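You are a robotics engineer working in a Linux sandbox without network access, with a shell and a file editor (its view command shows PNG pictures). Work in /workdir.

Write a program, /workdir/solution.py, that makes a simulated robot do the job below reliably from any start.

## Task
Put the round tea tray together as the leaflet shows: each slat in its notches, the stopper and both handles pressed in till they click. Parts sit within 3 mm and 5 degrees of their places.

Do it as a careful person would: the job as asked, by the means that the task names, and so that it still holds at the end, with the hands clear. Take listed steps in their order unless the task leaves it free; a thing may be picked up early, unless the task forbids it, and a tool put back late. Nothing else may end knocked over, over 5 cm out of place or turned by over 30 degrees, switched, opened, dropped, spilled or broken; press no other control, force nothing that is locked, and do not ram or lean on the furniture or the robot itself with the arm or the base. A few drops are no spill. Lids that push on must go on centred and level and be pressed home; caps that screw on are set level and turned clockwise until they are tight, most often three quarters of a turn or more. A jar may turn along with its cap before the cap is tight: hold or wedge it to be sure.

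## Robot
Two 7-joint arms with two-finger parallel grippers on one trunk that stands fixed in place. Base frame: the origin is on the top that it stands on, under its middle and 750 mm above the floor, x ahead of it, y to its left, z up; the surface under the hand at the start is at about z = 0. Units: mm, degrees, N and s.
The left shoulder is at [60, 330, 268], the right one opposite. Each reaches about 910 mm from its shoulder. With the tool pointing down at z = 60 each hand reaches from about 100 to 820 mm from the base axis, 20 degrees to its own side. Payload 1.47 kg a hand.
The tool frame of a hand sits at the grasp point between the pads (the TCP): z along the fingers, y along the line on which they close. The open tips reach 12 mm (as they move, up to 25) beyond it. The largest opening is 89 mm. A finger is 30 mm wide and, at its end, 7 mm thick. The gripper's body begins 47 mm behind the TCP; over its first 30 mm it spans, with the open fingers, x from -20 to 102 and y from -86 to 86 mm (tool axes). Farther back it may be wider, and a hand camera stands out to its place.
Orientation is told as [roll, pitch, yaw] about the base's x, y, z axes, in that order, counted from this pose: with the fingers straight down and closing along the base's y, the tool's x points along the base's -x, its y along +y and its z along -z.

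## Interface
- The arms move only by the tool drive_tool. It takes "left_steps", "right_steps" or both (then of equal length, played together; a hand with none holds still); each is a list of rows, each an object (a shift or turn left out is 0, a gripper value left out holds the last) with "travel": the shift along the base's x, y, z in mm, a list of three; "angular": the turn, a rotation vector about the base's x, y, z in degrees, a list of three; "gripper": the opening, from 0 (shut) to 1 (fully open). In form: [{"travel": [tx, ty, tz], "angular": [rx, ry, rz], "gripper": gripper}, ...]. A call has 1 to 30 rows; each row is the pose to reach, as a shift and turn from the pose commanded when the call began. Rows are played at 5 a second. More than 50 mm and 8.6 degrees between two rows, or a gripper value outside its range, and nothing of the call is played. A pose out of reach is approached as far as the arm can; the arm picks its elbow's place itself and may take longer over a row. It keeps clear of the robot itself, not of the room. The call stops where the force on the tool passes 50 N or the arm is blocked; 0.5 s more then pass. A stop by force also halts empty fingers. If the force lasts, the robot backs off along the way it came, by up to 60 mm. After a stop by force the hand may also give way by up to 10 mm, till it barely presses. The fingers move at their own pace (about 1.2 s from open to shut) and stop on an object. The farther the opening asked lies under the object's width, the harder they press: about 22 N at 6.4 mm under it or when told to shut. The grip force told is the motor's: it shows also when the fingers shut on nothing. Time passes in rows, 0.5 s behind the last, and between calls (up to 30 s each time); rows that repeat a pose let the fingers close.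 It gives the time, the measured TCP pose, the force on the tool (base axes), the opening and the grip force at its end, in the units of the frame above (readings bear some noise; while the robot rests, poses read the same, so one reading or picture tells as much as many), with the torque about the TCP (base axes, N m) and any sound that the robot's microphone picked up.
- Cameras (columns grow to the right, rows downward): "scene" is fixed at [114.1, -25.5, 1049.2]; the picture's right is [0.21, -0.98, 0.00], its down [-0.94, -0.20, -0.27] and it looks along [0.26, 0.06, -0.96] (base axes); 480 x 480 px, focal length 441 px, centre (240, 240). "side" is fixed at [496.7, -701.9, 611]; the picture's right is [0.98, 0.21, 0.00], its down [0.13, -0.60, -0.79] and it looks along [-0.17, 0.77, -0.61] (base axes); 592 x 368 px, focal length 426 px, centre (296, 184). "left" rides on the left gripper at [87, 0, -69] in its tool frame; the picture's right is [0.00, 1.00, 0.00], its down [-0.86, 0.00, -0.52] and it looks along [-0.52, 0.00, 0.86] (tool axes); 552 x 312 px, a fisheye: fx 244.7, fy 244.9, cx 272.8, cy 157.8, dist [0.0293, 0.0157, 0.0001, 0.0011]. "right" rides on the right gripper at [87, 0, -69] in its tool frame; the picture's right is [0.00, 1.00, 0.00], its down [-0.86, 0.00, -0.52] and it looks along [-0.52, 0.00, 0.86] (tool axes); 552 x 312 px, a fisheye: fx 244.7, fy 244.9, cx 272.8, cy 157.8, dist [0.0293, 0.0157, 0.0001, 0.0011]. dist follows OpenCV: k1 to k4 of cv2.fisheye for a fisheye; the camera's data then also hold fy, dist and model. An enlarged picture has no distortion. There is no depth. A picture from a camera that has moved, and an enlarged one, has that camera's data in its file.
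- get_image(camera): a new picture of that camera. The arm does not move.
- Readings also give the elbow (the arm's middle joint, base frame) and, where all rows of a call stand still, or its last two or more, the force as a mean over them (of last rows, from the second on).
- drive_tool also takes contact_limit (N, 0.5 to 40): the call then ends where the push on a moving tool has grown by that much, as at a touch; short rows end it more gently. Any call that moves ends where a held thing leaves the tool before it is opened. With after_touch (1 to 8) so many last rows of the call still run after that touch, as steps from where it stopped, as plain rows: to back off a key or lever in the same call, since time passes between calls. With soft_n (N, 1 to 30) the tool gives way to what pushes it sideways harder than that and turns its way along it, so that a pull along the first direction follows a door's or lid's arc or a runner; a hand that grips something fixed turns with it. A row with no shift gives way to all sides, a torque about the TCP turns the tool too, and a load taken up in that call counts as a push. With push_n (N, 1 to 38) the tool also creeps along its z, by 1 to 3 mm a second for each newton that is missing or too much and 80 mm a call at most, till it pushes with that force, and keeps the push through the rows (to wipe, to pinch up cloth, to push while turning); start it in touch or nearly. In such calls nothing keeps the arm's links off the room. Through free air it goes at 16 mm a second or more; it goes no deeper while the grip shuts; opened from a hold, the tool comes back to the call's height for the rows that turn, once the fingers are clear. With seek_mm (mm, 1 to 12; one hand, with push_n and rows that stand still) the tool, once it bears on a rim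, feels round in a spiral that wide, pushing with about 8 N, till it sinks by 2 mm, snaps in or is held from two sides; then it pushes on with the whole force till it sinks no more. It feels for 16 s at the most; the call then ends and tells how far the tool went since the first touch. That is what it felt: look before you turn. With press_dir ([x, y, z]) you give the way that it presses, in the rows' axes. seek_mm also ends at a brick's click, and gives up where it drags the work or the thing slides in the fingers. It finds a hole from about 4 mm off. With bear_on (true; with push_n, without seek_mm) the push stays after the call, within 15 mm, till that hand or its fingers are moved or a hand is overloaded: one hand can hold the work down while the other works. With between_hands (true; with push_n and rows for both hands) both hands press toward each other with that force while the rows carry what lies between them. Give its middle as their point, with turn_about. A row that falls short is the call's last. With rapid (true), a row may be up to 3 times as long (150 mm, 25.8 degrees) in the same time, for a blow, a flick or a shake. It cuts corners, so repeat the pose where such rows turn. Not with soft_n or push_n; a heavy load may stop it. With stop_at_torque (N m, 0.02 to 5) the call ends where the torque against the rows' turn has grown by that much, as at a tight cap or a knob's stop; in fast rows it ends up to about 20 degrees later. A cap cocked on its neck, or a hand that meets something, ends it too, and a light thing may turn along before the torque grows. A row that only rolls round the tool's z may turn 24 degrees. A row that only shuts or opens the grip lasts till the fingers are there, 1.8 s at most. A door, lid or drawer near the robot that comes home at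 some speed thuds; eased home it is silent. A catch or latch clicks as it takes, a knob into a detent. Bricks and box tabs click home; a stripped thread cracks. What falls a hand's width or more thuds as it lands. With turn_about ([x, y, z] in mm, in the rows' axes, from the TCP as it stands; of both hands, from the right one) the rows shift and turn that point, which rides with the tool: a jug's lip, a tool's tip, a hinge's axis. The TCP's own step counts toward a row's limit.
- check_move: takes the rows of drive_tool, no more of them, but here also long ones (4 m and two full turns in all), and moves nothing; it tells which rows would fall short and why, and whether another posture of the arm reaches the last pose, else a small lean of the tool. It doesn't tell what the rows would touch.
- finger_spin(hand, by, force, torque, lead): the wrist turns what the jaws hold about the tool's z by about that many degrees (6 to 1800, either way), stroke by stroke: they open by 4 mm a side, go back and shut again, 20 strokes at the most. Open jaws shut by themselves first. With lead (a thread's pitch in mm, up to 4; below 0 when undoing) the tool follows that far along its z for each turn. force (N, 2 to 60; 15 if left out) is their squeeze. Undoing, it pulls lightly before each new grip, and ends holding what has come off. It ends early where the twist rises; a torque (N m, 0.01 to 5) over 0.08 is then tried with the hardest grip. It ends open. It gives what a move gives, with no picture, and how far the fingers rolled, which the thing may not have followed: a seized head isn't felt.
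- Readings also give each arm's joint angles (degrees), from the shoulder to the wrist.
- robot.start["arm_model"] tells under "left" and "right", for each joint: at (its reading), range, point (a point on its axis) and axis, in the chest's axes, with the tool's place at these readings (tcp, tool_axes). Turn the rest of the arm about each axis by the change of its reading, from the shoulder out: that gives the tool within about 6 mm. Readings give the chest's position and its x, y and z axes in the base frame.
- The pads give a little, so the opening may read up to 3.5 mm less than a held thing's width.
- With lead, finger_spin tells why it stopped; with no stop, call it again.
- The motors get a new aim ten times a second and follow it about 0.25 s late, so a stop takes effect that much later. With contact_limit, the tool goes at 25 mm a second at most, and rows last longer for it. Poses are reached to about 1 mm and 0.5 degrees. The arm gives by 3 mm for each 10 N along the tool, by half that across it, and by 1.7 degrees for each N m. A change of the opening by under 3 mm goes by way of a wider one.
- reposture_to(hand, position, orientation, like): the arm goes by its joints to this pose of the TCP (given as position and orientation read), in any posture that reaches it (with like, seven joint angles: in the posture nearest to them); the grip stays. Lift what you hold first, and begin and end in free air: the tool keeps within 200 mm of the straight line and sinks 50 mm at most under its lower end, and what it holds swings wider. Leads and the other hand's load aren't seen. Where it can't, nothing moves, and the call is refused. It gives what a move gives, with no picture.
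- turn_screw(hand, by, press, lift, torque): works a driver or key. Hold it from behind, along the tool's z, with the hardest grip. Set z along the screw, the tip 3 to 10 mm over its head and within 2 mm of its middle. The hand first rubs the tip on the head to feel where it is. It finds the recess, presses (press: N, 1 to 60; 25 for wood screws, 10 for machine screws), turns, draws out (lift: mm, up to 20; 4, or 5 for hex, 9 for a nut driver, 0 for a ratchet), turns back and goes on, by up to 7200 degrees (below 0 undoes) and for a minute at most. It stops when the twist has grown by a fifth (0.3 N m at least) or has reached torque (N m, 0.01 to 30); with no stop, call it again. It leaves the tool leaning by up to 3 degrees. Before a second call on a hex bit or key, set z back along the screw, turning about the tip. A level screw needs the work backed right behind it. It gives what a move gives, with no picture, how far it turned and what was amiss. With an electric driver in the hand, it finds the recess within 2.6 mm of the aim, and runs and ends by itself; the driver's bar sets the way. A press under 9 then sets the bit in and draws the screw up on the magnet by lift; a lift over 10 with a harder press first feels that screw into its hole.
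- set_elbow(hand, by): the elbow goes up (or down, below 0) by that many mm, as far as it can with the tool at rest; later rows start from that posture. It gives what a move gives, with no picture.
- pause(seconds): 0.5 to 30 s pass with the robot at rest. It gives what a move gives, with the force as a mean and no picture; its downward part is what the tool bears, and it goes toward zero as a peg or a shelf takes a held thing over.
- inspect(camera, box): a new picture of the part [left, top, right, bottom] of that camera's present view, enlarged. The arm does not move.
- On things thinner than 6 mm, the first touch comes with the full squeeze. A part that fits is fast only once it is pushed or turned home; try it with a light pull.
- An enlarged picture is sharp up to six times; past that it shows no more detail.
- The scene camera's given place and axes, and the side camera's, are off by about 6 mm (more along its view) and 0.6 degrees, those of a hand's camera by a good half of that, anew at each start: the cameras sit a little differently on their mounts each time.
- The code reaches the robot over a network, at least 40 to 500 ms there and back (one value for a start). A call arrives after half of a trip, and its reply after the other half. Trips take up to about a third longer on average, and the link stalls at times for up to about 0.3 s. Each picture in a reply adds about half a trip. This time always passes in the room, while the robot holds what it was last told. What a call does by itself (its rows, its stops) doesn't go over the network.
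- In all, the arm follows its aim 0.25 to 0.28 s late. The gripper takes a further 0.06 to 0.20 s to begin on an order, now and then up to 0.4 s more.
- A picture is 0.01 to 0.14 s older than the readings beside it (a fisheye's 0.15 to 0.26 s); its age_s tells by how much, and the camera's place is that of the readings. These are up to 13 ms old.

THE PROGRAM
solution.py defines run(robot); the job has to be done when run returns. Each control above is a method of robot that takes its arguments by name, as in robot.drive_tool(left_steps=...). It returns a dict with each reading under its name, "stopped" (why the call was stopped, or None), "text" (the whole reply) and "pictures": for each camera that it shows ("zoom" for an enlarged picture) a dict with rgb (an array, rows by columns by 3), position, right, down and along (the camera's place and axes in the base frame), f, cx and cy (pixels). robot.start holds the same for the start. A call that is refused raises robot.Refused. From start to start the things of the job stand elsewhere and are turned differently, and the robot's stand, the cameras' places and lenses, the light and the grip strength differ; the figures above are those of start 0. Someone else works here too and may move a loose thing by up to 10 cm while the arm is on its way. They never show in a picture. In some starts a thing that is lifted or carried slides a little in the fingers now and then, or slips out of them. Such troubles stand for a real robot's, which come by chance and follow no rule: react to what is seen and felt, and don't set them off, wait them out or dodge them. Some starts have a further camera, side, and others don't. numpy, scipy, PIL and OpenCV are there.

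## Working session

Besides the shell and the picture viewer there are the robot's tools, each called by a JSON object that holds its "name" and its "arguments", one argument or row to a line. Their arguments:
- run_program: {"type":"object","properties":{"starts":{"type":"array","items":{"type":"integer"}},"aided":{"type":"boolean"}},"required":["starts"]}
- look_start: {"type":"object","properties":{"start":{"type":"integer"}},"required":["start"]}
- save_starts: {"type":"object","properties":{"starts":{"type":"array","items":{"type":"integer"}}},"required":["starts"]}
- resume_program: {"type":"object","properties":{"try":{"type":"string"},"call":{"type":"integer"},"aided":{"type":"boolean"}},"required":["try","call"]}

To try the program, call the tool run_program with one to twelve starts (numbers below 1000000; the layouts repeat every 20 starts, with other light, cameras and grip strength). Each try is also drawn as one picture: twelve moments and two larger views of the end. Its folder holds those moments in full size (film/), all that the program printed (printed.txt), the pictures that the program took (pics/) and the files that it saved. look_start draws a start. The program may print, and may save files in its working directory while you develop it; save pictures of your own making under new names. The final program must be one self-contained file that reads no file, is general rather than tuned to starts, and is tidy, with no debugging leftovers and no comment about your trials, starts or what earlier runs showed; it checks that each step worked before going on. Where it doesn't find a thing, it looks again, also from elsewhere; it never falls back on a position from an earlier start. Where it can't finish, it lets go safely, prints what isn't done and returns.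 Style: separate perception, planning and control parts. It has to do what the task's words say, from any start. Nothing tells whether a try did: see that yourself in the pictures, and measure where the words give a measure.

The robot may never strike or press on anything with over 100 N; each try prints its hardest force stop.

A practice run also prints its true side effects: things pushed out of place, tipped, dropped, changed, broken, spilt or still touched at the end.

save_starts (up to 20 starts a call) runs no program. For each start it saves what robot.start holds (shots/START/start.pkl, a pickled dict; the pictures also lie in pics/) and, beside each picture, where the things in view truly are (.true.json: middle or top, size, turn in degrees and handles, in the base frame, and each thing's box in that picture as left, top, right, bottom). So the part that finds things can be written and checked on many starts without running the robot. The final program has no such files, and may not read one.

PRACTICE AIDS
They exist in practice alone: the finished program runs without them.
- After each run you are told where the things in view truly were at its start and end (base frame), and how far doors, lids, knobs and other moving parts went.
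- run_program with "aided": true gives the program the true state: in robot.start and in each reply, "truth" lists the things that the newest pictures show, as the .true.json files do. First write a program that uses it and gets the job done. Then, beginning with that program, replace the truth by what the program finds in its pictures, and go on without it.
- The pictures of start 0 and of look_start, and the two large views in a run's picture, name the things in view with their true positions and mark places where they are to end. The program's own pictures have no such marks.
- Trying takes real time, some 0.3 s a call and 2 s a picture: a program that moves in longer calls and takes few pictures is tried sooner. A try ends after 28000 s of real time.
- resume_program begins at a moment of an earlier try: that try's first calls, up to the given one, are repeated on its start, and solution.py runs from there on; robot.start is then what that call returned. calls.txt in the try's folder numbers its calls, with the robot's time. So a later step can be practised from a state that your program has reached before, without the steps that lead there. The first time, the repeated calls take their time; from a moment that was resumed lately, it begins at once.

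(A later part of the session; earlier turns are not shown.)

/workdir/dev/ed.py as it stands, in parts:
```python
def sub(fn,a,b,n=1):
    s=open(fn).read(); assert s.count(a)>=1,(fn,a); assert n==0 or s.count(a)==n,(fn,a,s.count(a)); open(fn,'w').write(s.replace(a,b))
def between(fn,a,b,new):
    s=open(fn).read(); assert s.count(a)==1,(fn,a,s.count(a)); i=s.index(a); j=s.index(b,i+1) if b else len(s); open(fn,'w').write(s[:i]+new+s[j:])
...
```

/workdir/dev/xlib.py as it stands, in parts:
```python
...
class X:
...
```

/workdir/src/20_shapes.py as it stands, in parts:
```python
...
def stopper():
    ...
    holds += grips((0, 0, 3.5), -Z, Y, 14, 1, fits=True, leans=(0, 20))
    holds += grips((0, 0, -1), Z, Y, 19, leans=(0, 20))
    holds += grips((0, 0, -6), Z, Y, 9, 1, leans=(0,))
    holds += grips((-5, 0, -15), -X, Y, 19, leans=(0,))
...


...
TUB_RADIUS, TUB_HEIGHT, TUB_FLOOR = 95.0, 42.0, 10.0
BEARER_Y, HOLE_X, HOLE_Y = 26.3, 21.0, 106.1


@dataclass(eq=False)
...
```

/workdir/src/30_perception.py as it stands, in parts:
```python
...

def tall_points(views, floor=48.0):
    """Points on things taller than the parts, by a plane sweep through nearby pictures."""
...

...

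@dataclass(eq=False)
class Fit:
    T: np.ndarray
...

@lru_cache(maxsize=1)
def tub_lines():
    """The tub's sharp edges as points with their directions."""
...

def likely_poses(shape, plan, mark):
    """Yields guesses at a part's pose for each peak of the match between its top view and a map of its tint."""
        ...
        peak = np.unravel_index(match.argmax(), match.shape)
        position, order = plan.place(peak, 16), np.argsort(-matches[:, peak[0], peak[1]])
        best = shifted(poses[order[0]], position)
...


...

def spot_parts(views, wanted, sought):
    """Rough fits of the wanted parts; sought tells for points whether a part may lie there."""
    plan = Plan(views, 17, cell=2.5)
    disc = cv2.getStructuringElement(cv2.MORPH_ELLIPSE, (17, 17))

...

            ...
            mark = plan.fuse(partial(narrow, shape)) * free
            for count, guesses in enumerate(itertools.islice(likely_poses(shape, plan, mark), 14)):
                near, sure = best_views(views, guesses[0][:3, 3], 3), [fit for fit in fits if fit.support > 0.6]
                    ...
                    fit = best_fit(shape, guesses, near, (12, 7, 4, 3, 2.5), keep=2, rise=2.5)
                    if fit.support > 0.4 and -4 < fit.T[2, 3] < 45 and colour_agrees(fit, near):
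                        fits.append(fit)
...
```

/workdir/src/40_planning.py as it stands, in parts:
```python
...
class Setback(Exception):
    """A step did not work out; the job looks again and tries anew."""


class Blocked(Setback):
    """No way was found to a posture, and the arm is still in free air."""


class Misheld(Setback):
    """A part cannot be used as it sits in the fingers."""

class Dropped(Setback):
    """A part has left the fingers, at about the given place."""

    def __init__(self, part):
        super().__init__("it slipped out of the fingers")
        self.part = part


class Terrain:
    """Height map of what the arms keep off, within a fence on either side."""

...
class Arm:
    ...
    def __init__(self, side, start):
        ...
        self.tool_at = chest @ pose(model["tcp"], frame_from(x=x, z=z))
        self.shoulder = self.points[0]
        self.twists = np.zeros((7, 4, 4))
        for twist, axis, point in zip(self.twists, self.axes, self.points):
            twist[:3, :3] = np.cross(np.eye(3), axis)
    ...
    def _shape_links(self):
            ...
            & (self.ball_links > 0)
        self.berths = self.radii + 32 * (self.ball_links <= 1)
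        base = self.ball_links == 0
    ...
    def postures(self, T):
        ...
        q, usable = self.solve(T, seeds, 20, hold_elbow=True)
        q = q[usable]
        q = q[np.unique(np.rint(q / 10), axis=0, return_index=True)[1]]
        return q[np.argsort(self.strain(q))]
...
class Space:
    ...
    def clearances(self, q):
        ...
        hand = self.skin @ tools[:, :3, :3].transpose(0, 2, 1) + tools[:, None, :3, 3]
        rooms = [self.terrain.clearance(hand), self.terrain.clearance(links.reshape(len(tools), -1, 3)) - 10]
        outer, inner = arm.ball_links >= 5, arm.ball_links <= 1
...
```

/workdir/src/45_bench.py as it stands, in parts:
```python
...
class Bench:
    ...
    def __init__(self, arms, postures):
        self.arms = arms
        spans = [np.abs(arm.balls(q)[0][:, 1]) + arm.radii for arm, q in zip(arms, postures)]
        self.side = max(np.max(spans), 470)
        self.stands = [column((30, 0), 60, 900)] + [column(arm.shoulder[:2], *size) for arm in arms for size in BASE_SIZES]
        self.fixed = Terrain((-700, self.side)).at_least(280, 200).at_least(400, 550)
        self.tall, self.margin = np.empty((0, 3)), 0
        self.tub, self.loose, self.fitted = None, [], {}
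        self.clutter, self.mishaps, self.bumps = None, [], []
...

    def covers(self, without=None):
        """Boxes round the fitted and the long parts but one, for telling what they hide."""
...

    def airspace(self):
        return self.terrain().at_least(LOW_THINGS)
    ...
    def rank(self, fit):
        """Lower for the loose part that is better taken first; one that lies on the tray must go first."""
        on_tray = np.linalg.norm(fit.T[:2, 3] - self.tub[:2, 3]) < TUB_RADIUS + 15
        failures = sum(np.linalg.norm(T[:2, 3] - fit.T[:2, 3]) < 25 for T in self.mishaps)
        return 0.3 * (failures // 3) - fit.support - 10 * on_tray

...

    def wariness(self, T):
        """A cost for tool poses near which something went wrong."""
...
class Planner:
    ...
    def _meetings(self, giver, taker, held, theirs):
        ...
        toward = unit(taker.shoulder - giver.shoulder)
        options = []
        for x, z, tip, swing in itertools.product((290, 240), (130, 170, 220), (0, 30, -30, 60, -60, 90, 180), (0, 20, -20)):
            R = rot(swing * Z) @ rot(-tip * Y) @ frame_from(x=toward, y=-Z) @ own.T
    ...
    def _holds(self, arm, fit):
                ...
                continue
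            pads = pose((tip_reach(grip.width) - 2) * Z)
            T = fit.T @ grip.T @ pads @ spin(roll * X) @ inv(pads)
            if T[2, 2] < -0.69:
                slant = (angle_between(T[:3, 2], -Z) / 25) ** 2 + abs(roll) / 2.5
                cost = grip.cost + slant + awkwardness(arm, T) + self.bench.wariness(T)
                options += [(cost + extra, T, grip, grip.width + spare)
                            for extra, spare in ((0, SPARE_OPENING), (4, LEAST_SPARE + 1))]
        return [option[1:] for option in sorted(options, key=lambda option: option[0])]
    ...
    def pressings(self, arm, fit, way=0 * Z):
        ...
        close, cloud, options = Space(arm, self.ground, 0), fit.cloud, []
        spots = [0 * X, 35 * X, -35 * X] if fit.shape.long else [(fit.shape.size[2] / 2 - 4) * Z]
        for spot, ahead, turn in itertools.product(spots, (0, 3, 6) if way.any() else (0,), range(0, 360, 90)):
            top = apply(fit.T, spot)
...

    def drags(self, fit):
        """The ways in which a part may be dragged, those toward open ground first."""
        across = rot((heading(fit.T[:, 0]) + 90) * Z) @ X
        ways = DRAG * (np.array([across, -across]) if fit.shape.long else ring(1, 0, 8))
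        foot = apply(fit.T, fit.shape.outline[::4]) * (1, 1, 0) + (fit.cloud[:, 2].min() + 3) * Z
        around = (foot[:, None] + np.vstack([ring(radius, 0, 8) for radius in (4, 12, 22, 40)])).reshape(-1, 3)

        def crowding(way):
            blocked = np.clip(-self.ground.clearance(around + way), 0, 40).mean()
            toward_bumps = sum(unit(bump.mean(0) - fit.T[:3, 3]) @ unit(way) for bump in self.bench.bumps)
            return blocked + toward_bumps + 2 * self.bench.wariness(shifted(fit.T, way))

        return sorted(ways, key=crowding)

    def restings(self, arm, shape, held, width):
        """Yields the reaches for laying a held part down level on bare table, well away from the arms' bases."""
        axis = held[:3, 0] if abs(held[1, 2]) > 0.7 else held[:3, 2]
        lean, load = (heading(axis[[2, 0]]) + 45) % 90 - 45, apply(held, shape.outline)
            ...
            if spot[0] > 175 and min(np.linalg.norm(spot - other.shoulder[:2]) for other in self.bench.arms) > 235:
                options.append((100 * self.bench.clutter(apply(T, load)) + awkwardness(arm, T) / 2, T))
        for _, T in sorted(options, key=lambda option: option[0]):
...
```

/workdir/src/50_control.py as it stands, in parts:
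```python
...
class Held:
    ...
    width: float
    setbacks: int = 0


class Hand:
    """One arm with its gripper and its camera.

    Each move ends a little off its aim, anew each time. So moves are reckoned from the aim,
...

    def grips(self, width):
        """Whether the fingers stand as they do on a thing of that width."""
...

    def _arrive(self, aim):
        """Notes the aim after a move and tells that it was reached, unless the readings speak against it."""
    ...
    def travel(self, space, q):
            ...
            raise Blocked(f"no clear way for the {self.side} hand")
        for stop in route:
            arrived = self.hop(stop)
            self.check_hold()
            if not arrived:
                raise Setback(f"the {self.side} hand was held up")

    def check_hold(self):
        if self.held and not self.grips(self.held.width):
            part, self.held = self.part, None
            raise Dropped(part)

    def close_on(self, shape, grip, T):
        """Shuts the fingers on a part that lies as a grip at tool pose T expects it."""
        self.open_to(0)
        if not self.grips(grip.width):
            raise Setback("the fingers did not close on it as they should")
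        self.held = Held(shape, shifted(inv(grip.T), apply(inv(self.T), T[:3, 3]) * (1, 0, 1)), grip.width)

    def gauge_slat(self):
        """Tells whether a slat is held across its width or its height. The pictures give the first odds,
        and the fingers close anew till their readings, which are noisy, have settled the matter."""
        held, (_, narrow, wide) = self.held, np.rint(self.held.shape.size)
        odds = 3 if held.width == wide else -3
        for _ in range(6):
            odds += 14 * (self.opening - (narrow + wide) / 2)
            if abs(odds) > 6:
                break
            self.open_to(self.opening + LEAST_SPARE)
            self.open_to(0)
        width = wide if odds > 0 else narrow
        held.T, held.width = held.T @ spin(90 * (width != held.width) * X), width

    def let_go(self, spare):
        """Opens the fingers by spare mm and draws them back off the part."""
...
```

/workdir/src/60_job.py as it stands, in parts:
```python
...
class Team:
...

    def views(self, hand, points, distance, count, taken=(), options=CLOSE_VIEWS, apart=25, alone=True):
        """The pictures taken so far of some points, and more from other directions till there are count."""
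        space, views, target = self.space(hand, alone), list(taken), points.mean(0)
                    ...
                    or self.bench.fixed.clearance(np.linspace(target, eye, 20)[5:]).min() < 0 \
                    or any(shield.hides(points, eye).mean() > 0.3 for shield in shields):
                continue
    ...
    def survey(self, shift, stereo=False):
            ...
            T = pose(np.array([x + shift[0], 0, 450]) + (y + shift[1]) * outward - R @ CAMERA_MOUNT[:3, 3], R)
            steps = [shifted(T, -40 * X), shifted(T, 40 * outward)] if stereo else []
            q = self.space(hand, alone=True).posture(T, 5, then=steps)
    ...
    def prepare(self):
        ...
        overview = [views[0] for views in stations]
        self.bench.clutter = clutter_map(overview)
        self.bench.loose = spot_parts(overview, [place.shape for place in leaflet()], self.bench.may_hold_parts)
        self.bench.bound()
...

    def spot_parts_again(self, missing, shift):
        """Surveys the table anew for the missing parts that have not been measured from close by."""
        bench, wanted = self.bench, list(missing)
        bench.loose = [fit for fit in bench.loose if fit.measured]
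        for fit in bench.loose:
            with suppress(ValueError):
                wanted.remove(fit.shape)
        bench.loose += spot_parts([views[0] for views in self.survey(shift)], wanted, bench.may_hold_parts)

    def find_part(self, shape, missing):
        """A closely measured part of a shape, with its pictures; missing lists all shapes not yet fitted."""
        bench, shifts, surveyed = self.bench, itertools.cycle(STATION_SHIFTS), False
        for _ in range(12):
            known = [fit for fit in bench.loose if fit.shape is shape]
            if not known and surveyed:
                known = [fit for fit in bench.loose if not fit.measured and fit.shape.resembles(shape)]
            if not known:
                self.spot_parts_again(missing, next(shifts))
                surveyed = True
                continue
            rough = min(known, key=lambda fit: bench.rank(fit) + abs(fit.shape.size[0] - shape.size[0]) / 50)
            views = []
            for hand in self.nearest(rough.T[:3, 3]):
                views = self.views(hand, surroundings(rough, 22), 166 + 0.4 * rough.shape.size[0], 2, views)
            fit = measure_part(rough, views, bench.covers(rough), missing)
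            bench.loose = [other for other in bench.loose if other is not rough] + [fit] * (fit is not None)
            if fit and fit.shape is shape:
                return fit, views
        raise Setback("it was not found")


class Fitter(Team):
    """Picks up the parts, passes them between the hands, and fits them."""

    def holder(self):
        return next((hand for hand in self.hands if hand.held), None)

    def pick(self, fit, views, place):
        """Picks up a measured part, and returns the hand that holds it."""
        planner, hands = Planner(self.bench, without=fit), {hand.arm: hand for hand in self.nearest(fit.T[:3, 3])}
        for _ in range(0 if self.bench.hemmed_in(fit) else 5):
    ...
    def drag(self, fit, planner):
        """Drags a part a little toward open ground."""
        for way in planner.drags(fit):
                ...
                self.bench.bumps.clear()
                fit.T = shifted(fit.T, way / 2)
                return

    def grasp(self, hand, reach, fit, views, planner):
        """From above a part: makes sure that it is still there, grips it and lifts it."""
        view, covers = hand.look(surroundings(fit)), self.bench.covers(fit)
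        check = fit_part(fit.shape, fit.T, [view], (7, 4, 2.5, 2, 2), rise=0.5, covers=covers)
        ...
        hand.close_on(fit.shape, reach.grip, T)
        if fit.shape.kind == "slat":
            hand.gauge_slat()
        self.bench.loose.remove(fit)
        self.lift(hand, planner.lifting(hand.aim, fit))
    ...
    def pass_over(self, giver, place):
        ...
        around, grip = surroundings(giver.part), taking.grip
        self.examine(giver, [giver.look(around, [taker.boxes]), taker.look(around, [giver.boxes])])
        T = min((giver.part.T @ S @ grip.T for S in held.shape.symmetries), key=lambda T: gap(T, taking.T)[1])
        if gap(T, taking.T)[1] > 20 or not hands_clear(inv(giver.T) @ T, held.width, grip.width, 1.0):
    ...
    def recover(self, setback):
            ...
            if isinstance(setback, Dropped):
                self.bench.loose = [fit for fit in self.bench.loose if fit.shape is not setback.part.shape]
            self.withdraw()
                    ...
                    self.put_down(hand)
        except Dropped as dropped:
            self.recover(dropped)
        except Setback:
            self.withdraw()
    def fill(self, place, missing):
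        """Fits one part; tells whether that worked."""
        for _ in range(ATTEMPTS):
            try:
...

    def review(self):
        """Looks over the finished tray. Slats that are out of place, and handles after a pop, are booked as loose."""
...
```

```bash
cd /workdir/dev && python - <<'E'
from ed import *
sub(P,"def tall_points(views",'''def grey_things(views):
    """Points over what is greyer than the wooden table: the low boards, and the cloth, which is lighter and higher.
    Glare looks grey too, but not from all sides."""
    plan, warmths, lights = Plan(views, 8), [], []
    for log, seen in plan.layers:
        for values, weights in ((warmths, tint(1, 1)), (lights, LIGHT)):
            value = cv2.blur(log @ weights, (3, 3))
            values.append(np.where(seen, value - np.median(value[seen]), -9))
    lightest = np.max(lights, 0)
    warmth = np.where(np.array(lights) > lightest - 0.5, warmths, -9).max(0)
    grey = ndimage.binary_opening((warmth < -0.15) & (lightest > -9), iterations=3)
    pale = ndimage.binary_dilation(ndimage.binary_opening(grey & (lightest > 0), iterations=3), iterations=3)
    return np.column_stack([plan.points[grey, :2], np.where(pale[grey], CLOTH_HEIGHT, BOARD_HEIGHT)])


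def tall_points(views''')
sub(S,"BEARER_Y, HOLE_X, HOLE_Y = 26.3, 21.0, 106.1\n","BEARER_Y, HOLE_X, HOLE_Y = 26.3, 21.0, 106.1\nBOARD_HEIGHT, CLOTH_HEIGHT = 7.5, 17.0\n")
E
cat > t_grey.py <<'E'
from rv import *
import re
ims=[]
for a in sys.argv[1:]:
    if '_' in a:
        ns=eval(re.search(r'spot_parts (\[.*?\])',open(f'/workdir/runs/{a}/log.txt').read()).group(1)); V=[runview(a,n) for n in ns]
    else:
        L,T,S,H,tub=calibrated(int(a)); V=[mkview(e,H) for e in L if e['tag']=='survey' and e['k']==0]
    t=time.time(); g=grey_things(V); print(a,len(g),round(time.time()-t,2))
    plan=Plan(V,8); im=np.dstack([plan.fuse(lambda l,s:(l-np.median(l[s]@LIGHT))[...,k]) for k in(2,1,0)]); im=np.clip(150*np.exp(.7*im),0,255).astype(np.uint8)
    c=np.rint(plan.cells(g)).astype(int)
    for h,col in((7.5,(0,0,255)),(17,(255,0,0))):
        m=np.zeros(im.shape[:2],np.uint8); m[tuple(c[g[:,2]==h].T)]=1; im[(m>0)&(cv2.erode(m,np.ones((3,3)))==0)]=col
    im=im[::-1,::-1]; t=np.zeros((330,700,3),np.uint8); t[:im.shape[0],:im.shape[1]]=im[:330,:700]; cv2.putText(t,a,(4,16),0,.5,(0,255,255),1); ims.append(t)
mont(ims,2)
E
python t_grey.py 021_start306 021_start308 021_start311 021_start314 021_start317 021_start309 021_start312 021_start301
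```

```text
021_start306 31168 0.31
021_start308 29449 0.33
021_start311 29171 0.33
021_start314 31567 0.23
021_start317 32605 0.21
021_start309 30959 0.22
021_start312 32460 0.21
021_start301 30700 0.25
```

View /tmp/a.png

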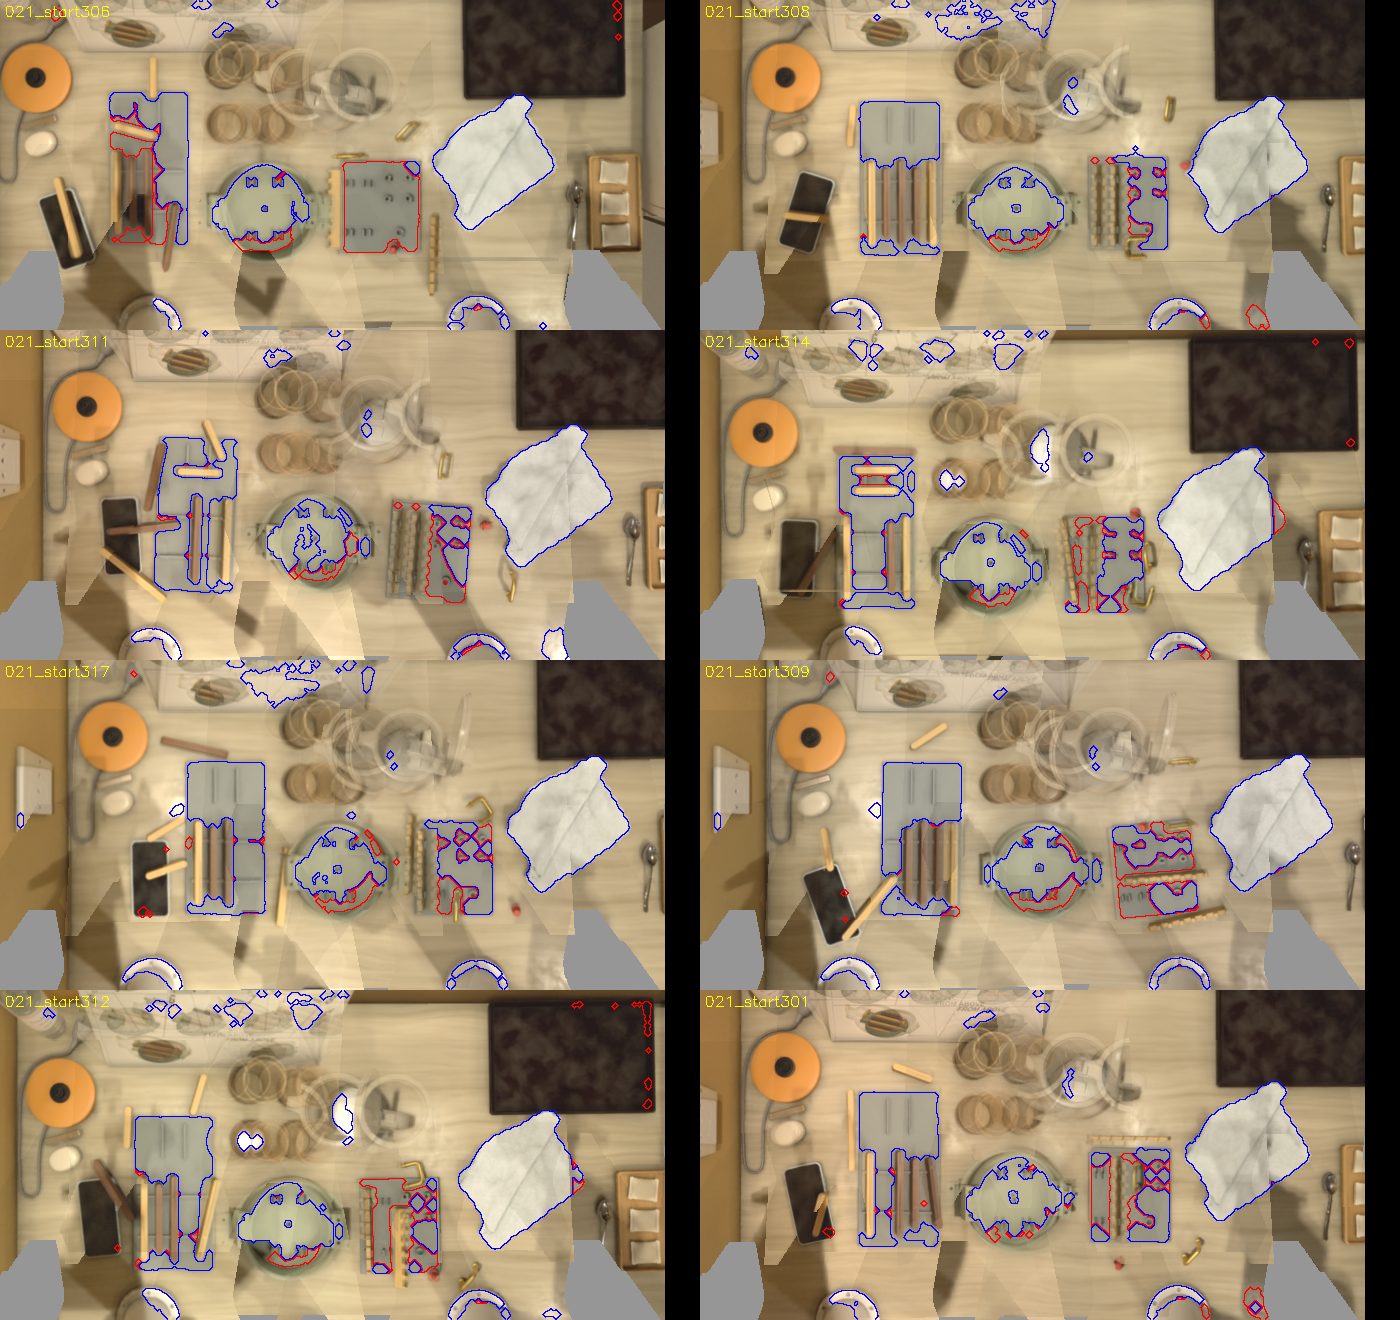

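```bash
cd /workdir/dev && python - <<'E'
from ed import *
between(P,"    grey = ndimage.binary_opening((warmth","\n\ndef tall_points",'''    grey = ndimage.binary_opening((warmth < -0.15) & (lightest > -9), iterations=2)
    labels, heights = ndimage.label(ndimage.binary_closing(grey, iterations=2))[0], np.zeros(grey.shape)
    for label in np.flatnonzero(np.bincount(labels.ravel()) > 250)[1:]:
        region = labels == label
        around = ndimage.binary_dilation(region, iterations=20) & (warmth > -0.15)
        pale = np.median(lightest[region]) > np.percentile(lightest[around], 60) - 0.03
        if GREYDEBUG: print(plan.points[region].mean(0)[:2].round(),region.sum(),(np.median(lightest[region]) - np.percentile(lightest[around], 60)).round(2),end='; ')
        heights[region] = CLOTH_HEIGHT if pale else BOARD_HEIGHT
    return np.column_stack([plan.points[heights > 0, :2], heights[heights > 0]])
''')
E
sed -i 's/^ims=\[\]/ims=[]; import env; env.GREYDEBUG=True/' t_grey.py; python t_grey.py 021_start306 021_start308 021_start311 021_start314 021_start317 021_start309 021_start312 021_start301 0 5 13 16 18 19 | sed -E 's/\[ +/[/g; s/ +/ /g; s/\.\]/]/g'
```

```text
[97. -324] 945 0.17; [93. 293] 408 0.31; [307. -133] 6693 -0.31; [299. 106] 5954 0.03; [405. 315] 7448 -0.22; [396. -357] 9441 0.32; [670. -607] 303 -1.52; 021_start306 31192 0.32
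[84. -486] 392 -0.07; [94. -325] 994 0.2; [95. 312] 883 0.16; [296. -6] 5547 0.06; [229. 245] 1078 -0.1; [324. -262] 3729 -0.22; [392. -463] 9688 0.3; [454. 230] 4920 -0.16; [681. 43] 2903 0.22; 021_start308 30134 0.29
[90. -480] 620 0.19; [88. -328] 756 0.16; [98. 311] 710 0.2; [278. -265] 3923 -0.24; [356. 250] 7609 -0.14; [296. -3] 5224 0.04; [390. -465] 10532 0.34; [664. 79] 409 0.08; [696. -49] 264 0.2; 021_start311 30047 0.38
[89. -328] 957 0.16; [98. 301] 638 0.2; [259. -206] 3839 -0.17; [210. -127] 831 -0.34; [322. 281] 7203 -0.15; [250. 48] 5237 0.13; [344. -413] 10767 0.35; [418. 128] 327 0.61; [479. -53] 596 0.51; [674. 297] 616 0.15; [668. 16] 573 0.1; [676. 155] 588 0.11; 021_start314 32172 0.47
[94. -327] 694 0.24; [96. 319] 949 0.18; [299. -52] 5404 -0.01; [384. 166] 8496 -0.13; [306. -300] 4959 -0.18; [392. -505] 9773 0.36; [439. 588] 333 0.58; [674. 65] 2180 0.26; [679. -105] 322 0.04; 021_start317 33110 0.42
[97. -329] 767 0.24; [96. 324] 949 0.2; [297. -279] 6085 -0.19; [297. -55] 6007 -0.01; [227. 197] 1271 -0.05; [395. -511] 9951 0.34; [432. 199] 6058 -0.19; [437. 595] 354 0.39; 021_start309 31442 0.41
[93. -326] 864 0.19; [93. 306] 695 0.17; [252. -181] 4647 -0.27; [334. 278] 8072 -0.19; [248. 50] 5535 0.11; [343. -411] 10227 0.36; [416. 130] 382 0.68; [464. -57] 676 0.63; [602. -665] 767 -0.91; [686. 14] 1233 0.14; [674. 161] 677 0.14; [683. 305] 436 0.1; 021_start312 34211 0.32
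[93. -482] 555 -0.2; [99. -323] 961 0.22; [92. 317] 845 0.15; [231. 181] 614 -0.02; [404. 241] 7029 -0.15; [304. -272] 3435 -0.2; [300. -3] 5563 0.06; [306. -172] 1722 -0.17; [398. -464] 10133 0.31; [661. 69] 308 0.12; 021_start301 31165 0.42
[91. -481] 452 0.16; [95. -328] 933 0.19; [96. 313] 804 0.17; [353. 236] 7363 -0.13; [296. -4] 5559 0.05; [304. -237] 5825 -0.26; [396. -463] 10199 0.33; [660. 82] 397 0.11; [679. -45] 314 0.26; 0 31846 0.33
[93. -328] 872 0.2; [93. 304] 698 0.18; [250. -189] 5371 -0.23; [336. 289] 6683 -0.19; [249. 48] 5431 0.11; [345. -413] 10110 0.35; [416. 130] 361 0.67; [464. -62] 779 0.7; [641. -667] 405 -0.76; [683. 14] 751 0.09; [684. 154] 565 0.08; [693. 309] 391 0.1; 5 32417 0.28
[94. -326] 850 0.22; [94. 321] 1009 0.27; [94. -479] 376 0.09; [242. -51] 5557 0.01; [327. 187] 8801 -0.16; [251. -283] 6788 -0.22; [225. 336] 291 -0.21; [344. -512] 10050 0.34; [379. 593] 252 0.31; [478. -168] 643 0.3; [693. -68] 1857 0.05; [679. 140] 577 0.13; [687. -618] 634 -0.36; 13 37685 0.37
[94. 313] 842 0.17; [108. -328] 432 0.29; [321. 267] 8960 -0.17; [285. -250] 3894 -0.19; [297. -4] 5709 0.06; [394. -462] 10122 0.31; [688. -53] 560 0.17; 16 30519 0.41
[95. -329] 967 0.19; [94. 318] 942 0.27; [244. -55] 5768 0.0; [250. -296] 4593 -0.23; [330. 192] 8579 -0.05; [346. -514] 10123 0.3; [459. -129] 268 0.41; [478. -169] 642 0.28; [682. -639] 826 -0.33; [673. 285] 380 0.2; [679. 144] 520 0.11; 18 33608 0.46
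[87. -486] 521 0.11; [94. -328] 894 0.18; [95. 314] 795 0.19; [298. -5] 5973 0.05; [242. -234] 2103 -0.17; [396. 238] 7140 -0.15; [254. 363] 298 -1.68; [395. -463] 9881 0.31; [346. -232] 3980 -0.27; 19 31585 0.32
```

```bash
cd /workdir && cp -r src old/src_021 && cd dev && python - <<'E'
from ed import *
# ---- perception
between(P,"    labels, heights = ndimage.label(ndimage.binary_closing","\n\ndef tall_points",'''    labels, heights = ndimage.label(ndimage.binary_closing(grey, iterations=2))[0], np.zeros(grey.shape)
    for label in np.flatnonzero(np.bincount(labels.ravel()) > 400)[1:]:
        region = labels == label
        table = np.percentile(lightest[ndimage.binary_dilation(region, iterations=20) & ~region], 65)
        heights[region] = CLOTH_HEIGHT if np.median(lightest[region]) > table + 0.14 else BOARD_HEIGHT
    return np.column_stack([plan.points[heights > 0, :2], heights[heights > 0]])
''')
sub(P,"def likely_poses(shape, plan, mark):","def likely_poses(shape, plan, mark, level):")
sub(P,"plan.place(peak, 16)","plan.place(peak, level)")
sub(P,'''def spot_parts(views, wanted, sought):
    """Rough fits of the wanted parts; sought tells for points whether a part may lie there."""
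    plan = Plan(views, 17, cell=2.5)''','''def spot_parts(views, wanted, sought, level=16.0, lowest=-4.0):
    """Rough fits of the wanted parts at about some level; sought tells for points whether a part may lie there."""
    plan = Plan(views, level + 1, cell=2.5)''')
sub(P,"likely_poses(shape, plan, mark), 14)","likely_poses(shape, plan, mark, level), 14)")
sub(P,"-4 < fit.T[2, 3] < 45 and","lowest < fit.T[2, 3] < level + 29 and")
# ---- shapes
sub(S,"    holds += grips((0, 0, -1), Z, Y, 19, leans=(0, 20))\n","    holds += grips((0, 0, -1), Z, Y, 19, leans=(0, 20)) + grips((9, 0, -1), Z, Y, 19, 1.5, leans=(0,))\n")
sub(S,'''@lru_cache(maxsize=1)
def tub_skin():''','''def tub_boxes():
    """The tub's outer form, with its ears."""
    body = [(-x, x, -y, y, 0, TUB_HEIGHT) for x, y, _ in ring(TUB_RADIUS + 1, 0, 60)[1:15]]
    return Boxes(body + [(-32, 32, -115, 115, TUB_HEIGHT - 10, TUB_HEIGHT)])


@lru_cache(maxsize=1)
def tub_skin():''')
# ---- planning
sub(L,'''    """A step did not work out; the job looks again and tries anew."""
''','''    """A step did not work out; the job looks again and tries anew."""
    weight = 1


class Lost(Setback):
    """A part was not found, though the table was surveyed from all sides."""
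    weight = 5
''')
sub(L,"        self.shoulder = self.points[0]\n","        self.shoulder = self.points[0]\n        self.barred = np.empty((0, 7))      # postures that the arm did not get to\n")
sub(L,"self.berths = self.radii + 32 * (self.ball_links <= 1)","self.berths = self.radii + 32 * (self.ball_links == 0) + 12 * (self.ball_links == 1)")
sub(L,"        q = q[usable]\n","        q = q[usable & (np.abs(q[:, None] - self.barred).max(2) > 6).all(1)]\n")
sub(L,"links.reshape(len(tools), -1, 3)) - 10]","links.reshape(len(tools), -1, 3)) - 3]")
# ---- bench
sub(B,'''        spans = [np.abs(arm.balls(q)[0][:, 1]) + arm.radii for arm, q in zip(arms, postures)]
        self.side = max(np.max(spans), 470)''','''        self.side = max(np.max([arm.balls(q)[0][:, 1] + arm.radii for arm, q in zip(arms, postures)]), 475)''')
sub(B,"        self.tall, self.margin = np.empty((0, 3)), 0\n","        self.tall, self.greys, self.margin = np.empty((0, 3)), np.empty((0, 3)), 0\n")
between(B,"    def covers(self, without=None):","    def airspace",'''    def on_tray(self, points):
        return np.linalg.norm(points[..., :2] - self.tub[:2, 3], axis=-1) < TUB_RADIUS + 3

    def screens(self, fit):
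        """The tub as boxes, if a loose part lies beside it."""
        return [] if self.on_tray(fit.T[:3, 3]) else [tub_boxes().at(self.tub)]

    def covers(self, without=None):
        """Boxes round the fitted and the long parts but one, for telling what they hide."""
        parts = [Fit(self.tub @ T, place.shape) for place, T in self.fitted.items() if place is not without]
        return [fit.box() for fit in parts + [fit for fit in self.loose if fit.shape.long] if fit is not without]

    def terrain(self, without=None):
        """Everything on the table but one part, and but the board or cloth on which that lies."""
        if self.tub is None:
            return self.fixed
        tray = [apply(self.tub, tub_skin())] + [fit.cloud for fit in self.fitted_parts()]
        others = [fit.cloud for fit in self.loose if fit is not without]
        if without is None or without.cloud[:, 2].min() < 4:
            others.append(self.greys)
        return self.fixed.plus(tray + self.bumps, 0).plus(others, 2)

''')
sub(B,'''        on_tray = np.linalg.norm(fit.T[:2, 3] - self.tub[:2, 3]) < TUB_RADIUS + 15
''','')
sub(B,"- 10 * on_tray","- 10 * self.on_tray(fit.T[:3, 3])")
sub(B,'''    def wariness(self, T):''','''    def doubt_obstacles(self, fit):
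        """Forgets the low things that were thought to lie beside a part."""
        self.greys = self.greys[fit.box().distance(self.greys) > 40]
        self.bumps.clear()

    def wariness(self, T):''')
sub(B,'''@dataclass
class Reach:''','''@lru_cache(maxsize=None)
def tilted(shape, grip, roll):
    """The tool in a part's frame when a grip is tilted across it, and how wide the part then is between the fingers."""
    if not roll:
        return grip.T, grip.width
    tip = tip_reach(grip.width)
    T = swung(grip.T, apply(grip.T, (tip - 2) * Z), roll * grip.T[:3, 0])
    x, y, z = apply(inv(T), shape.skin).T
    between = np.r_[y[(np.abs(x) < HALF_FINGER) & (z < tip)], 0]
    return T @ pose((between.min() + between.max()) / 2 * Y), max(np.ptp(between), grip.width)


@dataclass
class Reach:''')
sub(B,'''            pads = pose((tip_reach(grip.width) - 2) * Z)
            T = fit.T @ grip.T @ pads @ spin(roll * X) @ inv(pads)
''','''            T, width = tilted(fit.shape, grip, roll)
            T = fit.T @ T
''')
sub(B,"T, grip, grip.width + spare)\n                            for extra","T, grip, width + spare)\n                            for extra")
sub(B,"        spots = [0 * X, 35 * X, -35 * X] if fit.shape.long else [(fit.shape.size[2] / 2 - 4) * Z]\n",
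"""        spots = [x * X for x in (0, 35, -35, 60, -60) if abs(x) < fit.shape.size[0] / 2] if fit.shape.long \\
            else [(fit.shape.size[2] / 2 - 4) * Z]
""")
between(B,"    def drags(self, fit):","    def restings",'''    def drags(self, fit):
        """The ways in which a part is free to be dragged, those toward open ground first."""
        across = rot((heading(fit.T[:, 0]) + 90) * Z) @ X
        ways = DRAG * (np.array([across, -across]) if fit.shape.long else ring(1, 0, 8))
        foot = apply(fit.T, fit.shape.outline) * (1, 1, 0) + (fit.cloud[:, 2].min() + 3) * Z
        around = (foot[::4, None] + np.vstack([ring(radius, 0, 8) for radius in (4, 12, 22, 40)])).reshape(-1, 3)

        def blocked(points):
            return np.mean(self.ground.clearance(points) < 0)

        def crowding(way):
            toward_bumps = sum(unit(bump.mean(0) - fit.T[:3, 3]) @ unit(way) for bump in self.bench.bumps)
            return 10 * blocked(around + way) + toward_bumps + self.bench.wariness(shifted(fit.T, way)) / 2

        return sorted((way for way in ways if blocked(foot + way / 2) < blocked(foot) + 0.12), key=crowding)

''')
sub(B,"        options = []\n        for x, y, yaw in","        options, cramped = [], self.ground.plus([self.bench.greys], 25)\n        for x, y, yaw in")
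sub(B,"                options.append((100 * self.bench.clutter(apply(T, load)) + awkwardness(arm, T) / 2, T))",
"""                crowding = 100 * self.bench.clutter(apply(T, load)) + 5 * np.mean(cramped.clearance(apply(T, load) * (1, 1, 0)) < 0)
                options.append((crowding + awkwardness(arm, T) / 2, T))""")
# ---- control
between(C,"    def grips(self, width):","    def _arrive","")
between(C,"        for stop in route:\n","    def let_go",'''        try:
            for stop in route:
                arrived = self.hop(stop)
                self.check_hold()
                if not arrived:
                    raise Blocked(f"the {self.side} hand was held up")
        except Blocked:
            self.arm.barred = np.vstack([self.arm.barred, q])
            raise

    def check_hold(self):
        """Makes sure that the fingers still stand as they did on the held part."""
        if self.held and not -3.5 < self.opening - self.held.width < 2.5:
            self.open_to(0)
            if self.opening < 3:
                self.held, shape = None, self.held.shape
                raise Dropped(shape)
            self.held.width = self.opening
            raise Misheld("it has turned in the fingers")

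    def close_on(self, shape, grip, T):
        """Shuts the fingers on a part that lies as a grip at tool pose T expects it."""
        self.open_to(0)
        if abs(self.opening - grip.width) > 2.4:
            raise Setback("the fingers did not close on it as they should")
        self.held = Held(shape, shifted(inv(grip.T), apply(inv(self.T), T[:3, 3]) * (1, 0, 1)), grip.width)
        if shape.kind == "slat" and (self.opening < 13.5 if grip.width == 14 else self.opening > 14):
            self.held.roll_over()

''')
sub(C,'''    setbacks: int = 0
''','''    setbacks: int = 0

    def roll_over(self):
        """Notes that a slat is held across its height rather than its width, or the other way round."""
        self.T, self.width = self.T @ spin(90 * X), round(self.shape.size[1:].sum() - self.width)
''')
between(L,"class Dropped(Setback):","class Terrain",'''class Dropped(Setback):
    """A part of some shape has left the fingers."""

    def __init__(self, shape):
        super().__init__("it slipped out of the fingers")
        self.shape = shape


''')
sub(L,'"""No way was found to a posture, and the arm is still in free air."""','"""The arm did not get to a posture."""')
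# ---- job
sub(J,"setback.part.shape]","setback.shape]")
sub(J,'''        if fit.shape.kind == "slat":
            hand.gauge_slat()
''','')
sub(J,'''    def views(self, hand, points, distance, count, taken=(), options=CLOSE_VIEWS, apart=25, alone=True):
        """The pictures taken so far of some points, and more from other directions till there are count."""''',
'''    def views(self, hand, points, distance, count, taken=(), options=CLOSE_VIEWS, apart=25, alone=True, hidden=None):
        """The pictures taken so far of some points, and more from other directions till there are count;
        hidden may rule out places of the camera."""''')
sub(J,"                    or any(shield.hides(points, eye).mean() > 0.3 for shield in shields):","                    or any(shield.hides(points, eye).mean() > 0.3 for shield in shields) or (hidden and hidden(eye)):")
sub(J,"shifted(T, 40 * outward)] if stereo","shifted(T, -40 * outward)] if stereo")
sub(J,"        self.bench.clutter = clutter_map(overview)\n","        self.bench.clutter, self.bench.greys = clutter_map(overview), grey_things(overview)\n")
between(J,"    def spot_parts_again(self","\n\nclass Fitter",'''    def spot_parts_again(self, missing, shift):
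        """Surveys the table anew, and then the tray's top, for the missing parts not yet measured from close by."""
        def wanted():
            return list((Counter(missing) - Counter(fit.shape for fit in bench.loose)).elements())

        bench, overview = self.bench, [views[0] for views in self.survey(shift)]
        if overview:
            bench.loose, bench.greys = [fit for fit in bench.loose if fit.measured], grey_things(overview)
            bench.loose += spot_parts(overview, wanted(), bench.may_hold_parts)
            bench.loose += spot_parts(overview, wanted(), bench.on_tray, TUB_HEIGHT + 6, TUB_HEIGHT - 1)

    def close_views(self, fit):
        """Two pictures of a loose part, if possible from where the tub hides little of it."""
        def hidden(eye):
            return any(screen.hides(apply(fit.T, fit.shape.outline), eye).mean() > 0.25 for screen in screens)

        views = []
        for screens, hand in itertools.product((self.bench.screens(fit), []), self.nearest(fit.T[:3, 3])):
            views = self.views(hand, surroundings(fit, 22), 166 + 0.4 * fit.shape.size[0], 2, views, hidden=hidden)
        return views

    def find_part(self, shape, missing):
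        """A closely measured part of a shape, with its pictures; missing lists all shapes not yet fitted."""
        bench, shifts = self.bench, list(STATION_SHIFTS)
        for _ in range(12):
            known = [fit for fit in bench.loose if fit.shape is shape]
            if not known and len(shifts) < len(STATION_SHIFTS):
                known = [fit for fit in bench.loose if not fit.measured and fit.shape.resembles(shape)]
            if not known and not shifts:
                break
            if not known:
                self.spot_parts_again(missing, shifts.pop(0))
                continue
            rough = min(known, key=lambda fit: bench.rank(fit) + abs(fit.shape.size[0] - shape.size[0]) / 50)
            views = self.close_views(rough)
            fit = measure_part(rough, views, bench.covers(rough) + bench.screens(rough), missing)
            bench.loose = [other for other in bench.loose if other is not rough] + [fit] * (fit is not None)
            if fit and fit.shape is shape:
                return fit, views
        for fit in bench.loose:
            fit.measured = False
        raise Lost("it was not found")
''')
sub(H,"import re\n","import re\nfrom collections import Counter\n")
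sub(J,"hand.look(surroundings(fit)), self.bench.covers(fit)","hand.look(surroundings(fit)), self.bench.covers(fit) + self.bench.screens(fit)")
sub(J,'''                fit.T = shifted(fit.T, way / 2)
                return
''','''                fit.T = shifted(fit.T, way / 2)
                return
        self.bench.doubt_obstacles(fit)
''')
sub(J,'''        """Drags a part a little toward open ground."""''','''        """Drags a part a little toward open ground. If it cannot, the next try heeds fewer obstacles."""''')
sub(J,'''        self.examine(giver, [giver.look(around, [taker.boxes]), taker.look(around, [giver.boxes])])
''','''        views = [giver.look(around, [taker.boxes]), taker.look(around, [giver.boxes])]
        if held.shape.kind == "slat":
            upright, rolled = (measure_held(held.shape, giver.part.T @ spin(roll * X), giver.T, held.width, views)
                               for roll in (0, 90))
            if rolled.support > upright.support + 0.1:
                held.roll_over()
        self.examine(giver, views)
''')
between(J,"        for _ in range(ATTEMPTS):","    def review",'''        attempts = ATTEMPTS
        while attempts > 0 and place not in self.bench.fitted:
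            try:
                hand = self.holder() or self.pick(*self.find_part(place.shape, missing), place)
                hand, T = self.line_up(hand, place)
                self.insert(hand, place, T)
                self.confirm(hand, place)
            except Setback as setback:
                print(f"{place.shape.name}: {setback}")
                attempts -= setback.weight
                self.recover(setback)
        return place in self.bench.fitted

''')
sub(J,'''        except Dropped as dropped:
            self.recover(dropped)
        except Setback:''','''        except (Dropped, Misheld) as further:
            self.recover(further)
        except Setback:''')
E
cat t_plan.py; grep -n "\.grips(" ../src/*
```

```text
from env import *
WANT=[p.shape for p in leaflet()]
def scene(i):
    fn=f'/workdir/dev/scene_{i}.pkl'
    L,T,S,H,tub=calibrated(i)
    arms=[Arm(s,S) for s in('right','left')]; b=Bench(arms,[np.array(S[s+'_joint angles']) for s in('right','left')]); b.tub=tub
    if not os.path.exists(f'/tmp/tallc_{i}.pkl'):
        V=[mkview(e,H) for e in L if e['tag']=='survey']; pickle.dump([tall_points(V[k:k+3]) for k in range(0,len(V),3)],open(f'/tmp/tallc_{i}.pkl','wb'))
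    b.take_in(np.vstack(pickle.load(open(f'/tmp/tallc_{i}.pkl','rb'))),4)
    if os.path.exists(fn): F=[Fit(t,shape_of(n),1) for n,t in pickle.load(open(fn,'rb'))]
    else:
        V=[mkview(e,H) for e in L if e['tag']=='survey' and e['k']==0]
        b.loose=R=spot_parts(V,WANT,b.may_hold_parts); F=[]; print('found',len(R))
        for r in R:
            t=min(parts(T),key=lambda t:np.linalg.norm(r.T[:3,3]-t['centre']))
            V=[mkview(e,H) for e in L if e['tag']=='part' and e['truth']['centre']==t['centre']][:2]
            f=measure_part(r,V,b.covers(r),[r.shape]+WANT)
            tilt=f and angle_between(f.T[:3,2],Z); tt=t['tilt']
            if f and f.shape.kind=='slat': tilt=min(tilt,180-tilt); tt=min(tt,180-tt)
            if f is None or f.shape is not shape_of(t['name']) or np.abs(f.T[:3,3]-t['centre']).max()>2 or abs(tilt-tt)>8: print('   ODD',t['name'],t['centre'],t['tilt'],len(V),f and (f.shape.name,describe(f)))
            F.append((t['name'],(f or r).T))
        pickle.dump(F,open(fn,'wb')); F=[Fit(t,shape_of(n),1) for n,t in F]
    b.loose=F; b.bound(); return b,arms
if __name__=='__main__':
  for i in map(int,sys.argv[1:]):
    b,arms=scene(i); out=[]; T0=time.time()
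    for place in leaflet():
        f=next((f for f in b.loose if f.shape is place.shape),None)
        if f is None: out.append('MISSING'); continue
        t0=time.time(); P=Planner(b,f)
        order=sorted(arms,key=lambda a:np.linalg.norm(a.shoulder-f.T[:3,3])); r=None
        a,r=P.picking(order,f,place); o=order[a is order[0]]
        if r is None: out.append(f'NONE({f.shape.name} {f.T[:3,3].round()})')
        else:
            s=('' if a is order[0] else 'far')+'%.1f'%r.grip.cost
            if not P.fitting(a,place,inv(r.grip.T),r.grip.width):
                g,t=next(P.passings(a,o,place,inv(r.grip.T),r.grip.width),(0,0)); s+=f'>{t.grip.cost:.1f}@{g.T[2,3]:.0f}' if g else 'MOVE'
            out.append(s+(f'[{time.time()-t0:.0f}s]' if time.time()-t0>4 else ''))
        b.loose.remove(f); b.fitted[place]=place.T
    print(i,'fence',round(b.fixed.fence[1]),*out,'%.0fs'%(time.time()-T0),flush=True)
```

```bash
cd /workdir/dev && python - <<'E'
from ed import *
sub('t_plan.py',"    b.loose=F; b.bound(); return b,arms","    b.greys=grey_things([mkview(e,H) for e in L if e['tag']=='survey' and e['k']==0])\n    b.loose=F; b.bound(); return b,arms")
sub('t_plan.py',"out.append(f'NONE({f.shape.name} {f.T[:3,3].round()})')","out.append(f'NONE({f.shape.name} {f.T[:3,3].round()} drags {[(w[:2].round().tolist(),[any(P.pressings(x,f,w)) for x in order]) for w in P.drags(f)[:2]]})')")
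sub('t_plan.py',"+'%.1f'%r.grip.cost","+'%.1f'%r.grip.cost+('r' if gap(r.T,f.T@r.grip.T)[1]>3 else '')+('n' if r.opening<r.grip.width+8.9 else '')")
E
(python t_plan.py 0 1 2 3 4 5 6 7 8 9 > /tmp/p1 2>&1 & python t_plan.py 10 11 12 13 14 15 16 17 18 19 > /tmp/p2 2>&1; wait); cat /tmp/p1 /tmp/p2
```

```text
0 fence 529 0.0 0.0 0.0 0.0 0.0 0.6 0.0 0.0 0.6 0.6>0.0@147[9s] 0.0 2.2 18s
1 fence 529 2.6MOVE[10s] 0.6 0.0 0.0 0.0 0.0 0.0 0.0 0.0 0.0 2.2 0.0 14s
2 fence 532 0.6 0.0 0.0 0.0 0.0 0.0 0.0 0.0 0.6>0.0@147[13s] 0.0 0.2>0.3@148 5.2MOVE[11s] 31s
3 fence 530 3.4 0.0 0.0 0.0 0.6 0.0 0.0 0.0 0.0 0.0 0.0 0.0 5s
4 fence 531 0.0 0.0 0.0 0.6 0.0 0.6r>0.0@187[7s] 0.0 0.6 0.0 0.0 2.2 0.0 12s
5 fence 577 1.0>0.0@220 0.0 0.6 0.0 0.0 0.6 0.0 0.6 0.0 0.0 0.2>0.3@150[4s] 2.2 13s
6 fence 572 0.0 1.5r>0.0@178 0.6 0.0 0.0 0.0 0.6 0.0 0.0 0.0r 0.0 5.6 8s
7 fence 571 0.0 0.0 0.0 0.0 0.0 3.5>0.0@165[14s] 1.2>0.0@186[20s] 0.0 0.6 0.0 far0.2>0.3@148[6s] 0.0 44s
8 fence 529 1.0>0.0@220 0.0 0.0 0.0 0.0 0.0 0.0 0.0 0.0 0.0 0.0 4.2MOVE[8s] 15s
9 fence 483 0.0 2.2 0.0 0.0 0.0 0.6 0.0 0.0 0.0 0.0 0.0 0.0 5s
10 fence 530 2.2 0.0 0.0 0.0 0.0 0.0 0.0 0.0 0.0 0.0 0.0 0.0 9s
11 fence 530 2.6MOVE[8s] 0.0 0.0 0.0 0.0 0.6 0.0 0.0 0.0 0.0 0.6 0.0r 14s
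12 fence 584 2.2 0.0 0.0>0.0@121[5s] 0.0 0.0 0.0 0.0 0.0 1.1r 0.6 1.0>0.3@147 4.0rMOVE 14s
13 fence 484 0.0 2.5 0.0>0.0@146[5s] 0.6 0.6>0.0@147[8s] 0.0 0.0 0.6 0.0 0.6>0.0@187[7s] 0.0 0.0 25s
14 fence 581 2.0 0.0 0.0 0.0 0.0 0.6 0.0 0.6 0.0 0.0 1.0>0.3@152 0.0 8s
15 fence 480 0.0 0.0 0.0 0.0 0.0 0.6 0.0 0.0 0.0 0.0 0.0 5.2MOVE[4s] 10s
16 fence 530 0.0 0.0 0.0 0.6>0.0@147[10s] 0.6 2.2 0.6 0.0 0.0 0.0 0.0 4.2MOVE[8s] 22s
17 fence 482 0.6 0.0 0.6 0.0 0.0 0.6>0.0@187[10s] 0.6>0.0@147[10s] 0.0 0.0 0.0 0.2>0.3@150[5s] 0.6 31s
18 fence 483 0.0 0.6 0.0 0.0 0.0 0.0 0.0 0.6 1.1r 0.0 0.0 7.2 6s
19 fence 532 0.6 0.0 2.0 0.0 0.0 0.0 0.0 2.2 0.0 0.0 2.2>0.0@137 0.6 6s
```

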